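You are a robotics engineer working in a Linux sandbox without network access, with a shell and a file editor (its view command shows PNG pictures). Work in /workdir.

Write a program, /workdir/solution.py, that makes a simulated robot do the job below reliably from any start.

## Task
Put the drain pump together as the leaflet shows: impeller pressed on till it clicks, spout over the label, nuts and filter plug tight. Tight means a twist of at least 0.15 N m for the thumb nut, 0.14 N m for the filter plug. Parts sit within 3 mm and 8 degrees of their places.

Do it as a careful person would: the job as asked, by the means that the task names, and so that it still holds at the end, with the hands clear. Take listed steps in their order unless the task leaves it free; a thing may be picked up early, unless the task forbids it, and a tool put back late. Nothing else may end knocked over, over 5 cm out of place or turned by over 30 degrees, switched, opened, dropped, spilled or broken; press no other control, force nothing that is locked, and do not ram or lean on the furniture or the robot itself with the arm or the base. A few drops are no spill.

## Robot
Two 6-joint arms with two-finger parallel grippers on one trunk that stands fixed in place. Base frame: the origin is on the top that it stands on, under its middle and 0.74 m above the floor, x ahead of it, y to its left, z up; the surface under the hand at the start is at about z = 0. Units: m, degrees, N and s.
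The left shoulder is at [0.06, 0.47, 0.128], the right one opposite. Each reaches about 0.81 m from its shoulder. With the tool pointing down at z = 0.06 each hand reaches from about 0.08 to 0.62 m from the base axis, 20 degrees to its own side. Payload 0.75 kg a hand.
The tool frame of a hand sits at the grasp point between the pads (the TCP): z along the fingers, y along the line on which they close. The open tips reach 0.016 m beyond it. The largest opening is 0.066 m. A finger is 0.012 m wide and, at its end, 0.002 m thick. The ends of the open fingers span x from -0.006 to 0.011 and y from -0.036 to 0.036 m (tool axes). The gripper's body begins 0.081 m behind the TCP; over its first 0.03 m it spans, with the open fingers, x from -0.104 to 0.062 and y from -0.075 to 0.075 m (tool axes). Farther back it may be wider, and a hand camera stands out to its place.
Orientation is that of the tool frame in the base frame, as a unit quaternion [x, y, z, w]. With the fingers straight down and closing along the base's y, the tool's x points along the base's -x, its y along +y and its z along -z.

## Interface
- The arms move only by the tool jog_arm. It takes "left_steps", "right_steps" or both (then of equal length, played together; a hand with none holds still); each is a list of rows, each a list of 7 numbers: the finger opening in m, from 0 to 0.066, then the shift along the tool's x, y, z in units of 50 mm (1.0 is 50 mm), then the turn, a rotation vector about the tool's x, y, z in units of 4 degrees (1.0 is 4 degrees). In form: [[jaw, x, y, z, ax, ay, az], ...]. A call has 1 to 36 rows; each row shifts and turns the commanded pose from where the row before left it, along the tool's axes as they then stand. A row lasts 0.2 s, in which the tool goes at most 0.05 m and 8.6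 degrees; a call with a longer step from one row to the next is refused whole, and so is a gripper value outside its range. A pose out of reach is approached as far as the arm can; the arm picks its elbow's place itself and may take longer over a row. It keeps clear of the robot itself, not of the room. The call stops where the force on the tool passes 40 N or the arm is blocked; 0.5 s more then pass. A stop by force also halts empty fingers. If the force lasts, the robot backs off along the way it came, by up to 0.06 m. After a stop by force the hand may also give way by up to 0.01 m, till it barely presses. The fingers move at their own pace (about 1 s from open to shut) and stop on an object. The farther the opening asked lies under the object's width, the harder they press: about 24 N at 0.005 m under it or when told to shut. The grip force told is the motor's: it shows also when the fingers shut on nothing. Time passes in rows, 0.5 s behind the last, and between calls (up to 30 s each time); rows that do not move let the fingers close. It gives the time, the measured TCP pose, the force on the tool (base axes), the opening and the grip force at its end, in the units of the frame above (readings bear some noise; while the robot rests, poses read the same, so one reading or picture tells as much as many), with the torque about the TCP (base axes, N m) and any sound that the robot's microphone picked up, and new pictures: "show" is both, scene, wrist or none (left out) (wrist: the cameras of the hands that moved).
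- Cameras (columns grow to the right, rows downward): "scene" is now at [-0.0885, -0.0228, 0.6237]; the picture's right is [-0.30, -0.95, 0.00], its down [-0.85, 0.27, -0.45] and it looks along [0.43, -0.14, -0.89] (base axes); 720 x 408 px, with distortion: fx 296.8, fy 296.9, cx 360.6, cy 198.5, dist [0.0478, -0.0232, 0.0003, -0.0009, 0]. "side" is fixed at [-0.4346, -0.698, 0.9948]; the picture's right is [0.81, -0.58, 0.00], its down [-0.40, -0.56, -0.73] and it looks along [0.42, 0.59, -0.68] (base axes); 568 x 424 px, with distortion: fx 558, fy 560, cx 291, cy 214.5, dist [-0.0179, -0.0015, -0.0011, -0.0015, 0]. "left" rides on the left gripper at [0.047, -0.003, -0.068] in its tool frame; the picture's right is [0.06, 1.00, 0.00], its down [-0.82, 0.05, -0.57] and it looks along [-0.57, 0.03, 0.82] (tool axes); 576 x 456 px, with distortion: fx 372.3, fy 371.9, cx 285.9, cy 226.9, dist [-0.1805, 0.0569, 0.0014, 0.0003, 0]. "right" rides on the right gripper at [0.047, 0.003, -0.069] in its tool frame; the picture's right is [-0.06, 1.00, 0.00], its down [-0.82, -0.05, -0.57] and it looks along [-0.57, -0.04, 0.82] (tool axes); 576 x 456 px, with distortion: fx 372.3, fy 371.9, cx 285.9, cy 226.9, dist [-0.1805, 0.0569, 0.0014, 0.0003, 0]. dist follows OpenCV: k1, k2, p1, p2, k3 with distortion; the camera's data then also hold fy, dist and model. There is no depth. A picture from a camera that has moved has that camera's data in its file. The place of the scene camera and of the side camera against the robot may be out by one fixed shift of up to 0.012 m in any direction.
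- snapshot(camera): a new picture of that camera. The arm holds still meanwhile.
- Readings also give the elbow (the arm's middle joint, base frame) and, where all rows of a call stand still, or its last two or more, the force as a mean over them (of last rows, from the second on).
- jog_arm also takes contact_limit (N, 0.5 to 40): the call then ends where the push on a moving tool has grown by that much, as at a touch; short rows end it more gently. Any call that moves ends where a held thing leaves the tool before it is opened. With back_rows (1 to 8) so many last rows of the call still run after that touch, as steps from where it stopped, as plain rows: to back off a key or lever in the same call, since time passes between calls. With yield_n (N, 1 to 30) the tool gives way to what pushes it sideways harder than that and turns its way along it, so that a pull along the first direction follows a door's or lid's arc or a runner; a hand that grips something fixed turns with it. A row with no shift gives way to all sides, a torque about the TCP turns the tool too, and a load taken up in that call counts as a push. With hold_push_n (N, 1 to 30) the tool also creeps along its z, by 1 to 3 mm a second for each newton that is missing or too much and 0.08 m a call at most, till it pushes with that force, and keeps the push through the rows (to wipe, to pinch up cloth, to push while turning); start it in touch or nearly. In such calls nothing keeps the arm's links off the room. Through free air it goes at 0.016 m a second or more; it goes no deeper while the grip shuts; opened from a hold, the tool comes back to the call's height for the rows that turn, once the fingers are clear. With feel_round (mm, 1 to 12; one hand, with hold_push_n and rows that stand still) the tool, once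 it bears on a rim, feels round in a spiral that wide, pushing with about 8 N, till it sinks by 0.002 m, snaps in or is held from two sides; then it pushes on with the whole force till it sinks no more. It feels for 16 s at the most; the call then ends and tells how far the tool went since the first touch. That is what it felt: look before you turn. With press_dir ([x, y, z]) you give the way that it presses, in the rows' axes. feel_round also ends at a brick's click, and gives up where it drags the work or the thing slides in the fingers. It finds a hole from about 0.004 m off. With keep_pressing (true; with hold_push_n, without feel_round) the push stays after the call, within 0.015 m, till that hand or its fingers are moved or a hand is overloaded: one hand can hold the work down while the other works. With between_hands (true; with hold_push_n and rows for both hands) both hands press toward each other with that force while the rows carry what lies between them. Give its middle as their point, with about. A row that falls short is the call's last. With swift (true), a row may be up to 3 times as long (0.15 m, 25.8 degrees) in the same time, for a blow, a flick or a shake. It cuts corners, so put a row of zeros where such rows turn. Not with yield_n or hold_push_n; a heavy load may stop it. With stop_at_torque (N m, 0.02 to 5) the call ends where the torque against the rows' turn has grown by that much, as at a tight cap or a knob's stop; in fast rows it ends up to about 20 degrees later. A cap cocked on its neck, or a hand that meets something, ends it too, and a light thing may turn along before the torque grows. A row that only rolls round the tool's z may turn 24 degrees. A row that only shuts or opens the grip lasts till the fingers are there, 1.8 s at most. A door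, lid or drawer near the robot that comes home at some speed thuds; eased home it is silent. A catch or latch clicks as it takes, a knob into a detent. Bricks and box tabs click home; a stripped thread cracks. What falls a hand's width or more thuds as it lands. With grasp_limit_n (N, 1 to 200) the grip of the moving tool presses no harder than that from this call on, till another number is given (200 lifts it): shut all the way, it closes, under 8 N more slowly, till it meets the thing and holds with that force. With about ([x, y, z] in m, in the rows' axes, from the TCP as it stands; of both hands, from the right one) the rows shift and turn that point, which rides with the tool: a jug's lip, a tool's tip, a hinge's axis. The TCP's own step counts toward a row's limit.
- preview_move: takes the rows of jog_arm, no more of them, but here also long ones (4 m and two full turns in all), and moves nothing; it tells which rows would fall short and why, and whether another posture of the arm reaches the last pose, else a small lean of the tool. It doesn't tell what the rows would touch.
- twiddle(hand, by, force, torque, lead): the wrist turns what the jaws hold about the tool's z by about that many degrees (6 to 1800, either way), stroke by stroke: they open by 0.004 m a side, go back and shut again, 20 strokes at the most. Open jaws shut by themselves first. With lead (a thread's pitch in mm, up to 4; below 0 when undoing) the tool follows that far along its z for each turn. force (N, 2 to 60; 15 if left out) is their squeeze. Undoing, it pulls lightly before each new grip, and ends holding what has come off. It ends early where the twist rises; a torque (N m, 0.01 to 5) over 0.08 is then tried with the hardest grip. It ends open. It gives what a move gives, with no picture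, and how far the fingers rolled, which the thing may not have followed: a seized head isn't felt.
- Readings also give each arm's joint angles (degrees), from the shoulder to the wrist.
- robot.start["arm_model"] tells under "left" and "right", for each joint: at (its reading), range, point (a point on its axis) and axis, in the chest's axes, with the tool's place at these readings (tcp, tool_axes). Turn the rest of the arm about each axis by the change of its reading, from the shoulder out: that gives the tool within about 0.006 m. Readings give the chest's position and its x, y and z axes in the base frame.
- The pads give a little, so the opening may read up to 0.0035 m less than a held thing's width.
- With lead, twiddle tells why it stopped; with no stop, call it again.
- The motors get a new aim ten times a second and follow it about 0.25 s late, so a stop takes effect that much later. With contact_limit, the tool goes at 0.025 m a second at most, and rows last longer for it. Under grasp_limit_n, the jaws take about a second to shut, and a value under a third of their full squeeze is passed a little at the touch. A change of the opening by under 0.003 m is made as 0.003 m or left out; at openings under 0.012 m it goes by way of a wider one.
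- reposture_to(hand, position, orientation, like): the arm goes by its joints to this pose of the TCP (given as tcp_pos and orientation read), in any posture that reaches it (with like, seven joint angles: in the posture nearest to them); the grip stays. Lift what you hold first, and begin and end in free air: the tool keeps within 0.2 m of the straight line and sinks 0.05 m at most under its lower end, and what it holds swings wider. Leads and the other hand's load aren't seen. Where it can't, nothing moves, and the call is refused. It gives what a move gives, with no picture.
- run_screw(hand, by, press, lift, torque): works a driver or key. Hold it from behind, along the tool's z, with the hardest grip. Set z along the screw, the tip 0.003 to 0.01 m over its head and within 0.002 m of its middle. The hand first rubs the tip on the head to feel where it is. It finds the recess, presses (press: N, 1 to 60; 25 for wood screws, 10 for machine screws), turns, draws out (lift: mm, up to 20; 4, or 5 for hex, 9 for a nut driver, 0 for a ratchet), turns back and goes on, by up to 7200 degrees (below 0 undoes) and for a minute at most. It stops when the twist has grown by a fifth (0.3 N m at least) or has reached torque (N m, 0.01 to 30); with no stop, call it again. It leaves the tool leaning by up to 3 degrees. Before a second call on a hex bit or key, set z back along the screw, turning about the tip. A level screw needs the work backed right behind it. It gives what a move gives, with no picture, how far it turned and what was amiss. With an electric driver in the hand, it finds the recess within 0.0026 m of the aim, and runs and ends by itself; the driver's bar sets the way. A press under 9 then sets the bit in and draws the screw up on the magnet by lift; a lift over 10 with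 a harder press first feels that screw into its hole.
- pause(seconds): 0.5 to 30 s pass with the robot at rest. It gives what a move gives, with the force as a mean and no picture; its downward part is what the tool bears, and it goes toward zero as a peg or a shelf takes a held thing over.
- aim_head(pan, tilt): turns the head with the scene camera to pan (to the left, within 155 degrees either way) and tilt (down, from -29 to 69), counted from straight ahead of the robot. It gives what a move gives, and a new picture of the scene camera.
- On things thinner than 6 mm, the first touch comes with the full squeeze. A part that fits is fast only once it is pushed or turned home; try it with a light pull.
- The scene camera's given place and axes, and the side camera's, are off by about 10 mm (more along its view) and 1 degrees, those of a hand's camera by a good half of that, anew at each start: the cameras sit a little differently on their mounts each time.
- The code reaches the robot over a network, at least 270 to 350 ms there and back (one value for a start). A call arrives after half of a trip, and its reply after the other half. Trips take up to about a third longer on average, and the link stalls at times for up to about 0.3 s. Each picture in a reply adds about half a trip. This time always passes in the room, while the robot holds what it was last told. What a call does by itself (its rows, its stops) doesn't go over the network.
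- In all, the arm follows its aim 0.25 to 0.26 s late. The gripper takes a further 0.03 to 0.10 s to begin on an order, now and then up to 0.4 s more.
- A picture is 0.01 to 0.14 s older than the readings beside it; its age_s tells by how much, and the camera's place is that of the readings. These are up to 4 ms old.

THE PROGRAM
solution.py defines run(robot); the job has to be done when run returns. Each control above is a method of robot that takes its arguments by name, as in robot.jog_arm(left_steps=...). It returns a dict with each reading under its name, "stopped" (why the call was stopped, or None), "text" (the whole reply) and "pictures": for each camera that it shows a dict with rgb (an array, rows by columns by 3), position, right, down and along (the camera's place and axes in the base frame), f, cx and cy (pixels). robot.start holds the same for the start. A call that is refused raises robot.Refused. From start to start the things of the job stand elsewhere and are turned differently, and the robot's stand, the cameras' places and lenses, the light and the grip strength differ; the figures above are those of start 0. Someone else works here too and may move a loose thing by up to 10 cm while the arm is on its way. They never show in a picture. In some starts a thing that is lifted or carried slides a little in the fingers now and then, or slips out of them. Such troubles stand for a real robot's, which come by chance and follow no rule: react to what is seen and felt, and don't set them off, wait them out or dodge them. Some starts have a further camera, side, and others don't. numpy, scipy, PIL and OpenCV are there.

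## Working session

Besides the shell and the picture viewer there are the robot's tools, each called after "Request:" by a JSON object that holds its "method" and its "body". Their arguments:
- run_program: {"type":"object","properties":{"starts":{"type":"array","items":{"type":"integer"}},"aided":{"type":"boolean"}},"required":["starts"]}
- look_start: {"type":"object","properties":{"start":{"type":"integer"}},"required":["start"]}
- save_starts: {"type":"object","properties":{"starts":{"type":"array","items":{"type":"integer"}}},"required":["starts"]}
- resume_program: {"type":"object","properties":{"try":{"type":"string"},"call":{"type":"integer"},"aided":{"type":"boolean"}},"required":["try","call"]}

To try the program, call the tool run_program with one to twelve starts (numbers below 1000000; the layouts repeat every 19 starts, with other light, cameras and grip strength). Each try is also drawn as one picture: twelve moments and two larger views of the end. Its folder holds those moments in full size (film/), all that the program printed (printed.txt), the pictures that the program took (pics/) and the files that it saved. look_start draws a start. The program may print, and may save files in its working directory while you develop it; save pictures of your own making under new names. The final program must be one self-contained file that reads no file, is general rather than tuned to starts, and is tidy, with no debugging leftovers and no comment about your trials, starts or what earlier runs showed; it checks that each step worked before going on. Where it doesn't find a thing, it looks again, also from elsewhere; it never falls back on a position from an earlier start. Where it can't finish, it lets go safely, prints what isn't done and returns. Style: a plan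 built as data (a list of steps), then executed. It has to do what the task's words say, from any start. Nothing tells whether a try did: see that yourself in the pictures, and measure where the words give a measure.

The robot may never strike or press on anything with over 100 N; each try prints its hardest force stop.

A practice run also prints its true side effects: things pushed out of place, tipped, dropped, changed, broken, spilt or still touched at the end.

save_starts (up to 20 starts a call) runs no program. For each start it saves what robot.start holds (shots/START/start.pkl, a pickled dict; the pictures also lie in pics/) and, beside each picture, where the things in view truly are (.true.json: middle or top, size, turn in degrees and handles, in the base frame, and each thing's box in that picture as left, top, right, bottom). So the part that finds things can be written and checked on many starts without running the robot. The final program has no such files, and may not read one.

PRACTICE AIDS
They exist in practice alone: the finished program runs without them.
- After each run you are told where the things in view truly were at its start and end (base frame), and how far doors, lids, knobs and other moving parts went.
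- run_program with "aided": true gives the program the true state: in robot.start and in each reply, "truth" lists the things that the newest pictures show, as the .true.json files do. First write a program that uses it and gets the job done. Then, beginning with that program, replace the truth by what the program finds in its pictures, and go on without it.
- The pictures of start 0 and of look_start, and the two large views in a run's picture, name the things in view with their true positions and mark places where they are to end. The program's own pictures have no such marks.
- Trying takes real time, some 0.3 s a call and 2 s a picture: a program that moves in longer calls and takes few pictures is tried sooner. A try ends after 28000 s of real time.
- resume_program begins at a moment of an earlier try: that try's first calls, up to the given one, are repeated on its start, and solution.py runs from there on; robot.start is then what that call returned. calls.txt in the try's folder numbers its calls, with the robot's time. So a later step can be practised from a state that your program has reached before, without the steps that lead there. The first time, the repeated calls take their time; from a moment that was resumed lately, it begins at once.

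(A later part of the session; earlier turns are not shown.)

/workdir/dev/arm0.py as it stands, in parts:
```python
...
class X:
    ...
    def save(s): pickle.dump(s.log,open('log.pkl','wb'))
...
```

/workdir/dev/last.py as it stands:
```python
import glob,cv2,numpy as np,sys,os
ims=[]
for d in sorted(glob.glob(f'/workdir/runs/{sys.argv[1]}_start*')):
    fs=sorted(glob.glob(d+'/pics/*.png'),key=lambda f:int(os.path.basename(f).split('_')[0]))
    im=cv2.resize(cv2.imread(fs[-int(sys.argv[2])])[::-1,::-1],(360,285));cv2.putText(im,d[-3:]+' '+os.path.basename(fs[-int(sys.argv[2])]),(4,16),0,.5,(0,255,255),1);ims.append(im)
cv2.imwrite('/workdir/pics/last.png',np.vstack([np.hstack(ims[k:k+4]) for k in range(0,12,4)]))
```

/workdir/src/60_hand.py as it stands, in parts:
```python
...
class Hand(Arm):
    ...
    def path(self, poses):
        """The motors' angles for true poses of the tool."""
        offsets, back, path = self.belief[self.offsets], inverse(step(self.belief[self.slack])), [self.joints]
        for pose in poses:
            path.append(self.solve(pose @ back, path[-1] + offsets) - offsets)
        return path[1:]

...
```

Request:
{"method": "run_program", "body": {"starts": [400,401,402,403,404,405,406,407,408,409,410,411]}}

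```text
start 400: the program ran to its end; ended at 2088 s after 1230 calls; force stops 0; side effects: none; picture: runs/051_start400/film.png
truly, at the start (base frame, m): pump motor middle [0.127, 0.025, 0.044], turned -101.0 degrees; rotor middle [0.18, 0.2, 0.041], turned -90.0 degrees; bearing plate middle [0.08, 0.31, 0.018], turned -90.0 degrees; shaft seal middle [0.08, 0.25, 0.016], turned -90.0 degrees; gasket ring middle [0.18, 0.295, 0.022], turned -90.0 degrees; pump housing middle [0.188, -0.223, 0.044], turned -92.0 degrees; impeller middle [0.08, 0.19, 0.018], turned -90.0 degrees; thumb nut middle [0.087, -0.199, 0.019], turned -2.0 degrees; thumb nut middle [0.085, -0.254, 0.019], turned -2.0 degrees; filter plug middle [0.094, -0.134, 0.036], turned -2.0 degrees; pump leaflet middle [0.387, 0.336, 0.133], turned -93.0 degrees; rotor board middle [0.13, 0.25, 0.012], turned -90.0 degrees; housing board middle [0.142, -0.191, 0.021], turned -92.0 degrees
truly, at the end (base frame, m): pump motor middle [0.124, 0.023, 0.044], turned -108.0 degrees; rotor middle [0.124, 0.022, 0.056], turned -109.0 degrees; bearing plate middle [0.124, 0.023, 0.063], turned -108.0 degrees; shaft seal middle [0.124, 0.023, 0.074], turned -108.0 degrees; gasket ring middle [0.123, 0.022, 0.059], turned 168.0 degrees; pump housing middle [0.112, 0.027, 0.095], turned -108.0 degrees; impeller middle [0.124, 0.022, 0.085], turned -63.0 degrees; thumb nut middle [0.138, 0.067, 0.076], turned -161.0 degrees; thumb nut middle [0.109, -0.022, 0.076], turned 79.0 degrees; filter plug middle [0.123, 0.024, 0.123], turned 27.0 degrees; pump leaflet middle [0.387, 0.336, 0.133], turned -93.0 degrees; rotor board middle [0.13, 0.25, 0.012], turned -90.0 degrees; housing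 board middle [0.142, -0.191, 0.021], turned -92.0 degrees
press the impeller on till it clicks: the impeller is not where it was
The pump is put together.

start 401: the program ran to its end; ended at 2310 s after 1302 calls; force stops 0; side effects: none; picture: runs/051_start401/film.png
truly, at the start (base frame, m): pump motor middle [0.13, 0.036, 0.044], turned -94.0 degrees; rotor middle [0.18, 0.2, 0.041], turned -90.0 degrees; bearing plate middle [0.08, 0.31, 0.018], turned -90.0 degrees; shaft seal middle [0.08, 0.25, 0.016], turned -90.0 degrees; gasket ring middle [0.18, 0.295, 0.022], turned -90.0 degrees; pump housing middle [0.186, -0.224, 0.044], turned -97.0 degrees; impeller middle [0.08, 0.19, 0.018], turned -90.0 degrees; thumb nut middle [0.087, -0.192, 0.019], turned -7.0 degrees; thumb nut middle [0.08, -0.246, 0.019], turned -7.0 degrees; filter plug middle [0.1, -0.128, 0.036], turned -7.0 degrees; pump leaflet middle [0.367, 0.316, 0.133], turned -96.0 degrees; rotor board middle [0.13, 0.25, 0.012], turned -90.0 degrees; housing board middle [0.143, -0.189, 0.021], turned -97.0 degrees
truly, at the end (base frame, m): pump motor middle [0.13, 0.036, 0.044], turned -95.0 degrees; rotor middle [0.131, 0.035, 0.056], turned -97.0 degrees; bearing plate middle [0.131, 0.036, 0.063], turned -71.0 degrees; shaft seal middle [0.131, 0.035, 0.074], turned -97.0 degrees; gasket ring middle [0.131, 0.037, 0.059], turned 174.0 degrees; pump housing middle [0.118, 0.038, 0.095], turned -95.0 degrees; impeller middle [0.131, 0.035, 0.085], turned -142.0 degrees; thumb nut middle [0.126, -0.011, 0.077], turned 54.0 degrees; thumb nut middle [0.135, 0.083, 0.076], turned -163.0 degrees; filter plug middle [0.129, 0.037, 0.123], turned 41.0 degrees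; pump leaflet middle [0.367, 0.316, 0.133], turned -96.0 degrees; rotor board middle [0.13, 0.25, 0.012], turned -90.0 degrees; housing board middle [0.143, -0.189, 0.021], turned -97.0 degrees
run the left nut down: the left nut is not where it was
The pump is put together.

start 402: the program ran to its end; ended at 2242 s after 1252 calls; force stops 0; side effects: none; picture: runs/051_start402/film.png
truly, at the start (base frame, m): pump motor middle [0.241, 0.032, 0.044], turned -70.0 degrees; rotor middle [0.33, 0.2, 0.041], turned -90.0 degrees; bearing plate middle [0.23, 0.31, 0.018], turned -90.0 degrees; shaft seal middle [0.23, 0.25, 0.016], turned -90.0 degrees; gasket ring middle [0.33, 0.295, 0.022], turned -90.0 degrees; pump housing middle [0.339, -0.22, 0.044], turned -90.0 degrees; impeller middle [0.23, 0.19, 0.018], turned -90.0 degrees; thumb nut middle [0.237, -0.2, 0.019], turned 0.0 degrees; thumb nut middle [0.237, -0.255, 0.019], turned 0.0 degrees; filter plug middle [0.242, -0.135, 0.036], turned 0.0 degrees; rotor board middle [0.28, 0.25, 0.012], turned -90.0 degrees; housing board middle [0.292, -0.19, 0.021], turned -90.0 degrees; pump leaflet middle [0.496, 0.403, 0.133], turned -90.0 degrees
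truly, at the end (base frame, m): pump motor middle [0.243, 0.03, 0.044], turned -73.0 degrees; rotor middle [0.243, 0.03, 0.056], turned -75.0 degrees; bearing plate middle [0.243, 0.03, 0.063], turned -74.0 degrees; shaft seal middle [0.242, 0.03, 0.074], turned -75.0 degrees; gasket ring middle [0.243, 0.03, 0.059], turned -165.0 degrees; pump housing middle [0.233, 0.027, 0.095], turned -74.0 degrees; impeller middle [0.243, 0.03, 0.085], turned -120.0 degrees; thumb nut middle [0.256, -0.015, 0.076], turned 39.0 degrees; thumb nut middle [0.23, 0.075, 0.076], turned -130.0 degrees; filter plug middle [0.243, 0.03, 0.123], turned 46.0 degrees; rotor board middle [0.28, 0.25, 0.012], turned -90.0 degrees; housing board middle [0.292, -0.19, 0.021], turned -90.0 degrees; pump leaflet middle [0.496, 0.403, 0.133], turned -90.0 degrees
The pump is put together.

start 403: the program ran to its end; ended at 2337 s after 1332 calls; force stops 0; side effects: none; picture: runs/051_start403/film.png
truly, at the start (base frame, m): pump motor middle [0.194, 0.039, 0.044], turned -72.0 degrees; rotor middle [0.28, 0.2, 0.041], turned -90.0 degrees; bearing plate middle [0.18, 0.31, 0.018], turned -90.0 degrees; shaft seal middle [0.18, 0.25, 0.016], turned -90.0 degrees; gasket ring middle [0.28, 0.295, 0.022], turned -90.0 degrees; pump housing middle [0.281, -0.215, 0.044], turned -91.0 degrees; impeller middle [0.18, 0.19, 0.018], turned -90.0 degrees; thumb nut middle [0.18, -0.193, 0.019], turned -1.0 degrees; thumb nut middle [0.179, -0.248, 0.019], turned -1.0 degrees; filter plug middle [0.186, -0.128, 0.036], turned -1.0 degrees; housing board middle [0.235, -0.184, 0.021], turned -91.0 degrees; pump leaflet middle [0.464, 0.383, 0.133], turned -91.0 degrees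; rotor board middle [0.23, 0.25, 0.012], turned -90.0 degrees
truly, at the end (base frame, m): pump motor middle [0.197, 0.037, 0.044], turned -74.0 degrees; rotor middle [0.197, 0.037, 0.056], turned -73.0 degrees; bearing plate middle [0.197, 0.037, 0.063], turned -75.0 degrees; shaft seal middle [0.197, 0.037, 0.074], turned -66.0 degrees; gasket ring middle [0.196, 0.038, 0.059], turned -161.0 degrees; pump housing middle [0.185, 0.034, 0.095], turned -74.0 degrees; impeller middle [0.197, 0.037, 0.085], turned -118.0 degrees; thumb nut middle [0.21, -0.008, 0.077], turned 69.0 degrees; thumb nut middle [0.184, 0.082, 0.076], turned -138.0 degrees; filter plug middle [0.196, 0.037, 0.123], turned 64.0 degrees; rotor board middle [0.23, 0.25, 0.012], turned -90.0 degrees; housing board middle [0.235, -0.184, 0.021], turned -91.0 degrees; pump leaflet middle [0.464, 0.383, 0.133], turned -91.0 degrees
push the seal on: the seal is not where it was
The pump is put together.

start 404: the program ran to its end; ended at 2484 s after 1389 calls; force stops 0; side effects: none; picture: runs/051_start404/film.png
truly, at the start (base frame, m): pump motor middle [0.284, 0.02, 0.044], turned -97.0 degrees; rotor middle [0.33, 0.199, 0.041], turned -87.0 degrees; bearing plate middle [0.224, 0.304, 0.018], turned -87.0 degrees; shaft seal middle [0.227, 0.244, 0.016], turned -87.0 degrees; gasket ring middle [0.325, 0.294, 0.022], turned -87.0 degrees; pump housing middle [0.327, -0.22, 0.044], turned -90.0 degrees; impeller middle [0.23, 0.184, 0.018], turned -87.0 degrees; thumb nut middle [0.225, -0.2, 0.019], turned 0.0 degrees; thumb nut middle [0.225, -0.255, 0.019], turned 0.0 degrees; filter plug middle [0.23, -0.135, 0.036], turned 0.0 degrees; housing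 board middle [0.28, -0.19, 0.021], turned -90.0 degrees; rotor board middle [0.277, 0.246, 0.012], turned -87.0 degrees; pump leaflet middle [0.508, 0.398, 0.133], turned -93.0 degrees
truly, at the end (base frame, m): pump motor middle [0.284, 0.018, 0.044], turned -102.0 degrees; rotor middle [0.285, 0.017, 0.056], turned -98.0 degrees; bearing plate middle [0.285, 0.018, 0.063], turned -102.0 degrees; shaft seal middle [0.284, 0.018, 0.074], turned -102.0 degrees; gasket ring middle [0.285, 0.019, 0.059], turned 158.0 degrees; pump housing middle [0.273, 0.021, 0.095], turned -102.0 degrees; impeller middle [0.285, 0.017, 0.085], turned -147.0 degrees; thumb nut middle [0.275, -0.028, 0.076], turned 85.0 degrees; thumb nut middle [0.294, 0.064, 0.076], turned -75.0 degrees; filter plug middle [0.283, 0.019, 0.123], turned 32.0 degrees; rotor board middle [0.277, 0.246, 0.012], turned -87.0 degrees; housing board middle [0.28, -0.19, 0.021], turned -90.0 degrees; pump leaflet middle [0.508, 0.398, 0.133], turned -93.0 degrees
The pump is put together.

start 405: the program ran to its end; ended at 2263 s after 1262 calls; force stops 0; side effects: none; picture: runs/051_start405/film.png
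truly, at the start (base frame, m): pump motor middle [0.138, 0.023, 0.044], turned -83.0 degrees; rotor middle [0.18, 0.2, 0.041], turned -90.0 degrees; bearing plate middle [0.08, 0.31, 0.018], turned -90.0 degrees; shaft seal middle [0.08, 0.25, 0.016], turned -90.0 degrees; gasket ring middle [0.18, 0.295, 0.022], turned -90.0 degrees; pump housing middle [0.194, -0.213, 0.044], turned -93.0 degrees; impeller middle [0.08, 0.19, 0.018], turned -90.0 degrees; thumb nut middle [0.093, -0.187, 0.019], turned -3.0 degrees; thumb nut middle [0.09, -0.242, 0.019], turned -3.0 degrees; filter plug middle [0.101, -0.123, 0.036], turned -3.0 degrees; pump leaflet middle [0.364, 0.336, 0.133], turned -93.0 degrees; rotor board middle [0.13, 0.25, 0.012], turned -90.0 degrees; housing board middle [0.148, -0.18, 0.021], turned -93.0 degrees
truly, at the end (base frame, m): pump motor middle [0.139, 0.023, 0.044], turned -84.0 degrees; rotor middle [0.14, 0.023, 0.056], turned -87.0 degrees; bearing plate middle [0.14, 0.023, 0.063], turned -60.0 degrees; shaft seal middle [0.14, 0.024, 0.074], turned -84.0 degrees; gasket ring middle [0.14, 0.023, 0.059], turned -174.0 degrees; pump housing middle [0.127, 0.023, 0.095], turned -84.0 degrees; impeller middle [0.14, 0.023, 0.085], turned -129.0 degrees; thumb nut middle [0.145, -0.024, 0.076], turned 59.0 degrees; thumb nut middle [0.134, 0.07, 0.076], turned -141.0 degrees; filter plug middle [0.138, 0.024, 0.123], turned 44.0 degrees; pump leaflet middle [0.364, 0.336, 0.133], turned -93.0 degrees; rotor board middle [0.13, 0.25, 0.012], turned -90.0 degrees; housing board middle [0.148, -0.18, 0.021], turned -93.0 degrees
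The pump is put together.

start 406: the program ran to its end; ended at 2180 s after 1257 calls; force stops 0; side effects: none; picture: runs/051_start406/film.png
truly, at the start (base frame, m): pump motor middle [0.193, 0.0, 0.044], turned -96.0 degrees; rotor middle [0.23, 0.15, 0.041], turned -90.0 degrees; bearing plate middle [0.13, 0.26, 0.018], turned -90.0 degrees; shaft seal middle [0.13, 0.2, 0.016], turned -90.0 degrees; gasket ring middle [0.23, 0.245, 0.022], turned -90.0 degrees; pump housing middle [0.244, -0.261, 0.044], turned -86.0 degrees; impeller middle [0.13, 0.14, 0.018], turned -90.0 degrees; thumb nut middle [0.141, -0.248, 0.019], turned 4.0 degrees; thumb nut middle [0.145, -0.303, 0.019], turned 4.0 degrees; filter plug middle [0.141, -0.183, 0.036], turned 4.0 degrees; pump leaflet middle [0.407, 0.34, 0.133], turned -90.0 degrees; housing board middle [0.195, -0.235, 0.021], turned -86.0 degrees; rotor board middle [0.18, 0.2, 0.012], turned -90.0 degrees
truly, at the end (base frame, m): pump motor middle [0.193, -0.001, 0.044], turned -98.0 degrees; rotor middle [0.194, -0.002, 0.056], turned -88.0 degrees; bearing plate middle [0.193, -0.002, 0.063], turned -96.0 degrees; shaft seal middle [0.193, -0.001, 0.074], turned -88.0 degrees; gasket ring middle [0.194, 0.0, 0.059], turned 172.0 degrees; pump housing middle [0.183, 0.001, 0.095], turned -98.0 degrees; impeller middle [0.194, -0.002, 0.085], turned -131.0 degrees; thumb nut middle [0.187, -0.048, 0.076], turned 135.0 degrees; thumb nut middle [0.199, 0.045, 0.076], turned -151.0 degrees; filter plug middle [0.194, 0.0, 0.123], turned 38.0 degrees; pump leaflet middle [0.407, 0.34, 0.133], turned -90.0 degrees; housing board middle [0.195, -0.235, 0.021], turned -86.0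 degrees; rotor board middle [0.18, 0.2, 0.012], turned -90.0 degrees
The pump is put together.

start 407: the program ran to its end; ended at 2346 s after 1373 calls; force stops 0; side effects: none; picture: runs/051_start407/film.png
truly, at the start (base frame, m): pump motor middle [0.258, 0.023, 0.044], turned -80.0 degrees; rotor middle [0.328, 0.197, 0.041], turned -87.0 degrees; bearing plate middle [0.222, 0.301, 0.018], turned -87.0 degrees; shaft seal middle [0.225, 0.241, 0.016], turned -87.0 degrees; gasket ring middle [0.322, 0.292, 0.022], turned -87.0 degrees; pump housing middle [0.341, -0.217, 0.044], turned -86.0 degrees; impeller middle [0.228, 0.181, 0.018], turned -87.0 degrees; thumb nut middle [0.238, -0.204, 0.019], turned 4.0 degrees; thumb nut middle [0.241, -0.259, 0.019], turned 4.0 degrees; filter plug middle [0.238, -0.139, 0.036], turned 4.0 degrees; housing board middle [0.292, -0.19, 0.021], turned -86.0 degrees; pump leaflet middle [0.5, 0.397, 0.133], turned -89.0 degrees; rotor board middle [0.275, 0.244, 0.012], turned -87.0 degrees
truly, at the end (base frame, m): pump motor middle [0.26, 0.021, 0.044], turned -82.0 degrees; rotor middle [0.259, 0.022, 0.056], turned -83.0 degrees; bearing plate middle [0.26, 0.022, 0.063], turned -83.0 degrees; shaft seal middle [0.259, 0.022, 0.074], turned -81.0 degrees; gasket ring middle [0.26, 0.023, 0.059], turned -172.0 degrees; pump housing middle [0.249, 0.019, 0.095], turned -82.0 degrees; impeller middle [0.259, 0.022, 0.085], turned -127.0 degrees; thumb nut middle [0.266, -0.025, 0.076], turned 48.0 degrees; thumb nut middle [0.253, 0.068, 0.076], turned -129.0 degrees; filter plug middle [0.26, 0.02, 0.123], turned 38.0 degrees; rotor board middle [0.275, 0.244, 0.012], turned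 -87.0 degrees; housing board middle [0.291, -0.191, 0.021], turned -86.0 degrees; pump leaflet middle [0.5, 0.397, 0.133], turned -89.0 degrees
press the impeller on till it clicks: the impeller is not where it was
The pump is put together.

start 408: the program ran to its end; ended at 2445 s after 1451 calls; force stops 0; side effects: none; picture: runs/051_start408/film.png
truly, at the start (base frame, m): pump motor middle [0.134, 0.025, 0.044], turned -106.0 degrees; rotor middle [0.18, 0.2, 0.041], turned -90.0 degrees; bearing plate middle [0.08, 0.31, 0.018], turned -90.0 degrees; shaft seal middle [0.08, 0.25, 0.016], turned -90.0 degrees; gasket ring middle [0.18, 0.295, 0.022], turned -90.0 degrees; pump housing middle [0.177, -0.22, 0.044], turned -90.0 degrees; impeller middle [0.08, 0.19, 0.018], turned -90.0 degrees; thumb nut middle [0.075, -0.2, 0.019], turned 0.0 degrees; thumb nut middle [0.075, -0.255, 0.019], turned 0.0 degrees; filter plug middle [0.08, -0.135, 0.036], turned 0.0 degrees; pump leaflet middle [0.365, 0.345, 0.133], turned -86.0 degrees; rotor board middle [0.13, 0.25, 0.012], turned -90.0 degrees; housing board middle [0.13, -0.19, 0.021], turned -90.0 degrees
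truly, at the end (base frame, m): pump motor middle [0.136, 0.024, 0.044], turned -109.0 degrees; rotor middle [0.136, 0.024, 0.056], turned -110.0 degrees; bearing plate middle [0.136, 0.024, 0.063], turned -63.0 degrees; shaft seal middle [0.136, 0.025, 0.074], turned -112.0 degrees; gasket ring middle [0.136, 0.025, 0.059], turned 148.0 degrees; pump housing middle [0.125, 0.027, 0.095], turned -110.0 degrees; impeller middle [0.136, 0.024, 0.085], turned -68.0 degrees; thumb nut middle [0.152, 0.068, 0.076], turned -109.0 degrees; thumb nut middle [0.12, -0.02, 0.076], turned 79.0 degrees; filter plug middle [0.135, 0.024, 0.123], turned 9.0 degrees; pump leaflet middle [0.365, 0.345, 0.133], turned -86.0 degrees; rotor board middle [0.13, 0.25, 0.012], turned -90.0 degrees; housing board middle [0.13, -0.19, 0.021], turned -90.0 degrees
lay the gasket on: the gasket has slipped out of the fingers
The pump is put together.

start 409: the program ran to its end; ended at 2270 s after 1316 calls; force stops 0; side effects: none; picture: runs/051_start409/film.png
truly, at the start (base frame, m): pump motor middle [0.134, 0.02, 0.044], turned -107.0 degrees; rotor middle [0.18, 0.2, 0.041], turned -90.0 degrees; bearing plate middle [0.08, 0.31, 0.018], turned -90.0 degrees; shaft seal middle [0.08, 0.25, 0.016], turned -90.0 degrees; gasket ring middle [0.18, 0.295, 0.022], turned -90.0 degrees; pump housing middle [0.176, -0.219, 0.044], turned -92.0 degrees; impeller middle [0.08, 0.19, 0.018], turned -90.0 degrees; thumb nut middle [0.075, -0.195, 0.019], turned -2.0 degrees; thumb nut middle [0.073, -0.25, 0.019], turned -2.0 degrees; filter plug middle [0.082, -0.13, 0.036], turned -2.0 degrees; pump leaflet middle [0.381, 0.369, 0.133], turned -92.0 degrees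; rotor board middle [0.13, 0.25, 0.012], turned -90.0 degrees; housing board middle [0.13, -0.187, 0.021], turned -92.0 degrees
truly, at the end (base frame, m): pump motor middle [0.128, 0.025, 0.044], turned -118.0 degrees; rotor middle [0.128, 0.025, 0.056], turned -123.0 degrees; bearing plate middle [0.128, 0.025, 0.063], turned -94.0 degrees; shaft seal middle [0.128, 0.025, 0.074], turned -121.0 degrees; gasket ring middle [0.127, 0.025, 0.059], turned 151.0 degrees; pump housing middle [0.118, 0.031, 0.095], turned -119.0 degrees; impeller middle [0.128, 0.025, 0.085], turned -164.0 degrees; thumb nut middle [0.15, 0.067, 0.076], turned -178.0 degrees; thumb nut middle [0.105, -0.016, 0.077], turned 87.0 degrees; filter plug middle [0.128, 0.026, 0.123], turned 17.0 degrees; pump leaflet middle [0.381, 0.369, 0.133], turned -92.0 degrees; rotor board middle [0.13, 0.25, 0.012], turned -90.0 degrees; housing board middle [0.13, -0.187, 0.021], turned -92.0 degrees
The pump is put together.

start 410: the program ran to its end; ended at 2255 s after 1287 calls; force stops 0; side effects: none; picture: runs/051_start410/film.png
truly, at the start (base frame, m): pump motor middle [0.14, 0.019, 0.044], turned -100.0 degrees; rotor middle [0.18, 0.2, 0.041], turned -90.0 degrees; bearing plate middle [0.08, 0.31, 0.018], turned -90.0 degrees; shaft seal middle [0.08, 0.25, 0.016], turned -90.0 degrees; gasket ring middle [0.18, 0.295, 0.022], turned -90.0 degrees; pump housing middle [0.177, -0.22, 0.044], turned -90.0 degrees; impeller middle [0.08, 0.19, 0.018], turned -90.0 degrees; thumb nut middle [0.075, -0.2, 0.019], turned 0.0 degrees; thumb nut middle [0.075, -0.255, 0.019], turned 0.0 degrees; filter plug middle [0.08, -0.135, 0.036], turned 0.0 degrees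; pump leaflet middle [0.395, 0.349, 0.133], turned -90.0 degrees; rotor board middle [0.13, 0.25, 0.012], turned -90.0 degrees; housing board middle [0.13, -0.19, 0.021], turned -90.0 degrees
truly, at the end (base frame, m): pump motor middle [0.134, 0.02, 0.044], turned -110.0 degrees; rotor middle [0.133, 0.02, 0.056], turned -113.0 degrees; bearing plate middle [0.133, 0.02, 0.063], turned -64.0 degrees; shaft seal middle [0.133, 0.021, 0.074], turned -113.0 degrees; gasket ring middle [0.133, 0.02, 0.059], turned 154.0 degrees; pump housing middle [0.124, 0.025, 0.095], turned -111.0 degrees; impeller middle [0.133, 0.02, 0.085], turned -159.0 degrees; thumb nut middle [0.117, -0.024, 0.077], turned 84.0 degrees; thumb nut middle [0.15, 0.064, 0.076], turned -176.0 degrees; filter plug middle [0.134, 0.021, 0.123], turned 25.0 degrees; pump leaflet middle [0.395, 0.349, 0.133], turned -90.0 degrees; rotor board middle [0.13, 0.25, 0.012], turned -90.0 degrees; housing board middle [0.13, -0.19, 0.021], turned -90.0 degrees
The pump is put together.

start 411: the program ran to its end; ended at 2696 s after 1513 calls; force stops 0; side effects: none; picture: runs/051_start411/film.png
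truly, at the start (base frame, m): pump motor middle [0.14, 0.038, 0.044], turned -71.0 degrees; rotor middle [0.18, 0.2, 0.041], turned -90.0 degrees; bearing plate middle [0.08, 0.31, 0.018], turned -90.0 degrees; shaft seal middle [0.08, 0.25, 0.016], turned -90.0 degrees; gasket ring middle [0.18, 0.295, 0.022], turned -90.0 degrees; pump housing middle [0.196, -0.212, 0.044], turned -88.0 degrees; impeller middle [0.08, 0.19, 0.018], turned -90.0 degrees; thumb nut middle [0.094, -0.196, 0.019], turned 2.0 degrees; thumb nut middle [0.096, -0.251, 0.019], turned 2.0 degrees; filter plug middle [0.096, -0.131, 0.036], turned 2.0 degrees; pump leaflet middle [0.366, 0.359, 0.133], turned -84.0 degrees; housing board middle [0.148, -0.184, 0.021], turned -88.0 degrees; rotor board middle [0.13, 0.25, 0.012], turned -90.0 degrees
truly, at the end (base frame, m): pump motor middle [0.139, 0.037, 0.044], turned -74.0 degrees; rotor middle [0.139, 0.037, 0.056], turned 76.0 degrees; bearing plate middle [0.138, 0.037, 0.063], turned -72.0 degrees; shaft seal middle [0.138, 0.037, 0.074], turned -73.0 degrees; gasket ring middle [0.139, 0.038, 0.059], turned -166.0 degrees; pump housing middle [0.128, 0.035, 0.095], turned -74.0 degrees; impeller middle [0.139, 0.037, 0.085], turned -118.0 degrees; thumb nut middle [0.152, -0.008, 0.076], turned 69.0 degrees; thumb nut middle [0.126, 0.083, 0.076], turned -134.0 degrees; filter plug middle [0.139, 0.038, 0.123], turned 62.0 degrees; pump leaflet middle [0.366, 0.359, 0.133], turned -84.0 degrees; rotor board middle [0.13, 0.25, 0.012], turned -90.0 degrees; housing board middle [0.148, -0.184, 0.021], turned -88.0 degrees
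put the rotor in: the rotor does not go on
put the rotor in: the left arm has not got to its goal
put the rotor in: the rotor is not where it was
The pump is put together.
```

```bash
cd /workdir && md5sum solution.py bak/solution_051.py && wc -l solution.py && ls runs/051_start411 && cat runs/051_start411/printed.txt | head -40 && ls runs/051_start411/pics | head -80
```

```text
9b1f0844c9a08552754416497af810c2  solution.py
9b1f0844c9a08552754416497af810c2  bak/solution_051.py
2127 solution.py
calls.txt
film
film.png
pics
printed.txt
solution.py
put the rotor in: the rotor does not go on
put the rotor in: the left arm has not got to its goal
put the rotor in: the rotor is not where it was
The pump is put together.
000_left.json
000_left.png
000_right.json
000_right.png
000_scene.json
000_scene.png
000_side.json
000_side.png
014_left.json
014_left.png
019_left.json
019_left.png
024_left.json
024_left.png
029_left.json
029_left.png
034_left.json
034_left.png
038_left.json
038_left.png
045_left.json
045_left.png
053_left.json
053_left.png
056_left.json
056_left.png
060_left.json
060_left.png
065_left.json
065_left.png
070_left.json
070_left.png
078_left.json
078_left.png
087_left.json
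087_left.png
1000_right.json
1000_right.png
1004_right.json
1004_right.png
1009_right.json
1009_right.png
1012_right.json
1012_right.png
1016_right.json
1016_right.png
1022_right.json
1022_right.png
1025_right.json
1025_right.png
1029_right.json
1029_right.png
102_left.json
102_left.png
1040_left.json
1040_left.png
1044_left.json
1044_left.png
1048_left.json
1048_left.png
1052_left.json
1052_left.png
1056_left.json
1056_left.png
1059_left.json
1059_left.png
1064_left.json
1064_left.png
1070_left.json
1070_left.png
1073_left.json
1073_left.png
1076_left.json
1076_left.png
1080_left.json
1080_left.png
1084_left.json
1084_left.png
1089_left.json
1089_left.png
```

```bash
cd /workdir && head -150 runs/051_start411/calls.txt | cut -c1-200
```

```text
1 1.4 s jog_arm
2 4.0 s jog_arm
3 5.1 s reposture_to
4 6.5 s jog_arm
5 10.4 s jog_arm
6 11.6 s reposture_to
7 16.3 s preview_move
8 21.6 s jog_arm
9 22.9 s pause
10 23.2 s snapshot
11 24.1 s preview_move
12 26.9 s jog_arm
13 28.2 s pause
14 28.5 s snapshot
15 29.2 s preview_move
16 33.2 s jog_arm
17 34.6 s pause
18 34.9 s snapshot
19 35.6 s preview_move
20 39.8 s jog_arm
21 41.2 s pause
22 41.5 s snapshot
23 50.6 s preview_move
24 53.9 s jog_arm
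25 55.2 s pause
26 55.5 s snapshot
27 57.8 s jog_arm
28 59.1 s pause
29 59.5 s snapshot
30 62.1 s jog_arm
31 63.8 s jog_arm
32 65.2 s jog_arm
33 66.6 s jog_arm
34 67.9 s pause
35 68.2 s snapshot
36 69.9 s jog_arm
37 71.3 s jog_arm
38 72.8 s jog_arm
39 73.8 s jog_arm
40 75.1 s pause
41 75.5 s snapshot
42 78.3 s jog_arm
43 79.6 s pause
44 79.9 s snapshot
45 83.9 s jog_arm
46 85.3 s pause
47 85.6 s snapshot
48 87.4 s jog_arm
49 89.0 s jog_arm
50 90.3 s pause
51 90.6 s snapshot
52 92.4 s jog_arm
53 94.0 s jog_arm
54 95.3 s pause
55 95.6 s snapshot
56 97.6 s jog_arm
57 99.0 s jog_arm
58 100.5 s jog_arm
59 101.9 s jog_arm
60 103.7 s jog_arm
61 105.0 s pause
62 105.3 s snapshot
63 107.7 s jog_arm
64 109.1 s jog_arm
65 110.5 s jog_arm
66 111.9 s jog_arm
67 113.9 s jog_arm
68 115.2 s pause
69 115.5 s snapshot
70 117.7 s jog_arm
71 119.3 s jog_arm
72 120.7 s jog_arm
73 122.3 s jog_arm
74 123.8 s jog_arm
75 125.4 s jog_arm
76 126.8 s jog_arm
77 128.4 s jog_arm
78 129.8 s jog_arm
79 131.3 s jog_arm
80 133.3 s jog_arm
81 134.6 s pause
82 134.9 s snapshot
83 137.0 s jog_arm
84 138.6 s jog_arm
85 140.7 s jog_arm
86 142.0 s pause
87 142.3 s snapshot
88 144.4 s jog_arm
89 146.0 s jog_arm
90 148.1 s jog_arm
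91 149.4 s pause
92 149.7 s snapshot
93 151.8 s jog_arm
94 153.2 s jog_arm
95 155.0 s jog_arm
96 156.3 s pause
97 156.7 s snapshot
98 158.8 s jog_arm
99 160.4 s jog_arm
100 161.9 s jog_arm
101 163.5 s jog_arm
102 165.0 s jog_arm
103 166.6 s jog_arm
104 168.7 s jog_arm
105 170.0 s pause
106 170.3 s snapshot
107 172.5 s jog_arm
108 173.9 s jog_arm
109 175.3 s jog_arm
110 177.0 s jog_arm
111 179.1 s jog_arm
112 180.4 s pause
113 180.8 s snapshot
114 182.8 s jog_arm
115 183.8 s preview_move
116 188.1 s jog_arm
117 189.5 s pause
118 189.8 s snapshot
119 193.3 s jog_arm
120 194.6 s jog_arm
121 195.8 s jog_arm
122 198.4 s jog_arm
123 198.7 s preview_move
124 202.6 s jog_arm
125 203.9 s pause
126 204.2 s snapshot
127 206.5 s preview_move
128 210.2 s jog_arm
129 211.5 s pause
130 211.8 s snapshot
131 214.0 s jog_arm
132 215.3 s pause
133 215.6 s snapshot
134 218.2 s jog_arm
135 219.8 s jog_arm
136 221.2 s pause
137 221.5 s snapshot
138 223.1 s jog_arm
139 224.8 s jog_arm
140 226.2 s jog_arm
141 227.2 s jog_arm
142 228.7 s pause
143 229.0 s snapshot
144 231.8 s jog_arm
145 233.2 s pause
146 233.5 s snapshot
147 237.7 s jog_arm
148 239.1 s pause
149 239.5 s snapshot
150 241.2 s jog_arm
```

```bash
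cd /workdir && python3 - <<'E'
import glob,os,re
from PIL import Image, ImageDraw
fs=sorted(glob.glob('runs/051_start411/pics/*_left.png'),key=lambda f:int(os.path.basename(f).split('_')[0]))
print([os.path.basename(f).split('_')[0] for f in fs[:80]])
def sheet(fs,name,cols=6,w=320,h=253):
    rows=(len(fs)+cols-1)//cols
    S=Image.new('RGB',(cols*w,rows*h))
    for i,f in enumerate(fs):
        im=Image.open(f).convert('RGB').resize((w,h))
        ImageDraw.Draw(im).text((4,4),os.path.basename(f),fill=(255,0,0))
        S.paste(im,((i%cols)*w,(i//cols)*h))
    S.save(name)
sheet(fs[4:34],'pics/s411a.png')
sheet(fs[34:64],'pics/s411b.png')
E
```

```text
['000', '014', '019', '024', '029', '034', '038', '045', '053', '056', '060', '065', '070', '078', '087', '102', '108', '114', '120', '130', '138', '144', '154', '158', '162', '166', '173', '176', '179', '184', '188', '194', '199', '210', '219', '223', '228', '238', '242', '246', '251', '255', '260', '267', '272', '276', '280', '285', '289', '294', '298', '302', '310', '314', '319', '323', '327', '332', '336', '340', '345', '349', '353', '357', '367', '371', '375', '380', '384', '387', '391', '402', '405', '409', '417', '422', '425', '429', '435', '438']
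```

View /workdir/pics/s411a.png

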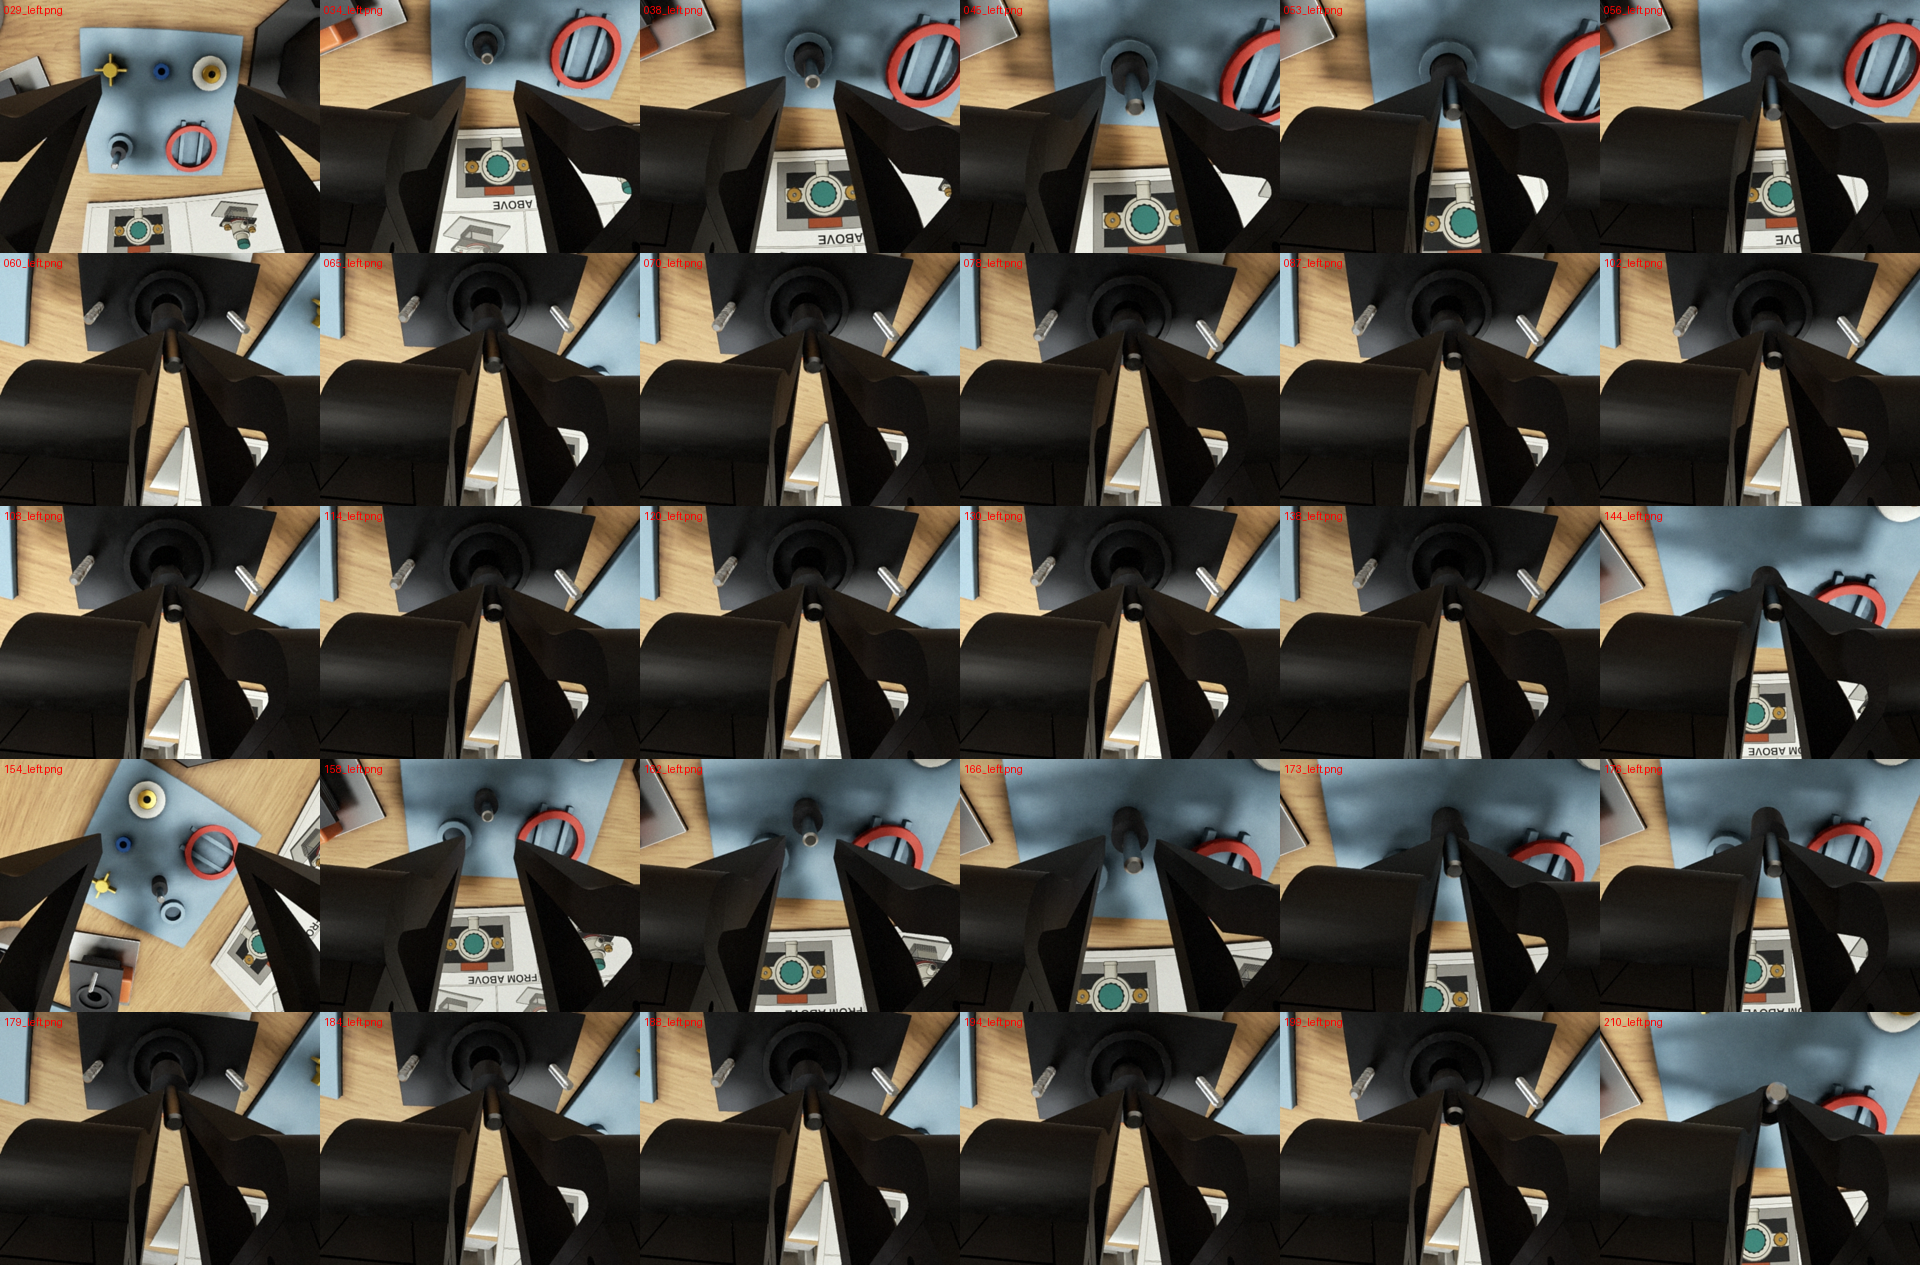

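View /workdir/pics/s411b.png

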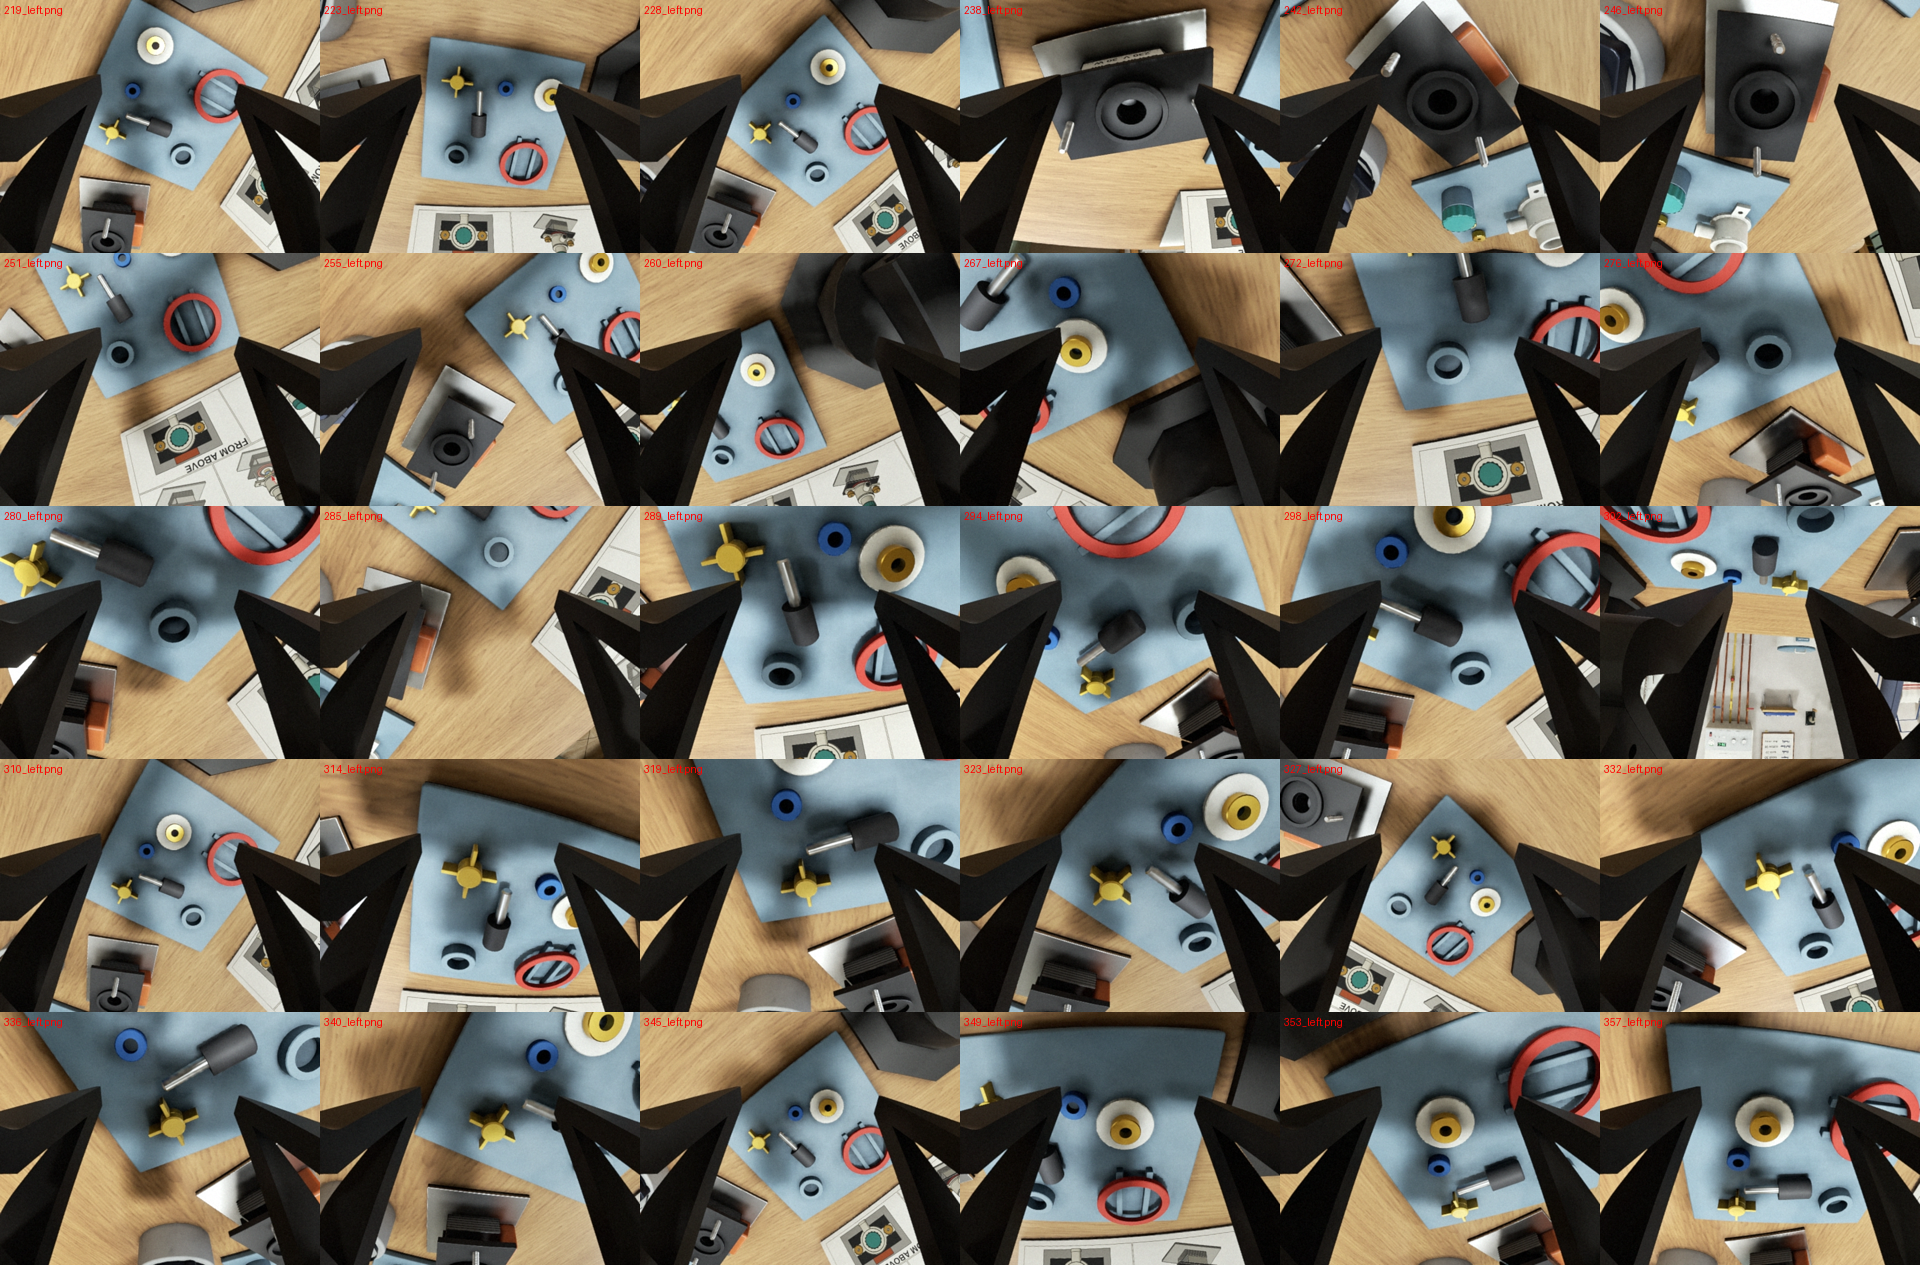

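```bash
cd /workdir && python3 dev/last.py 051 3 && python3 -c "
from PIL import Image; print(Image.open('pics/last.png').size)"
```

```text
(1440, 855)
```

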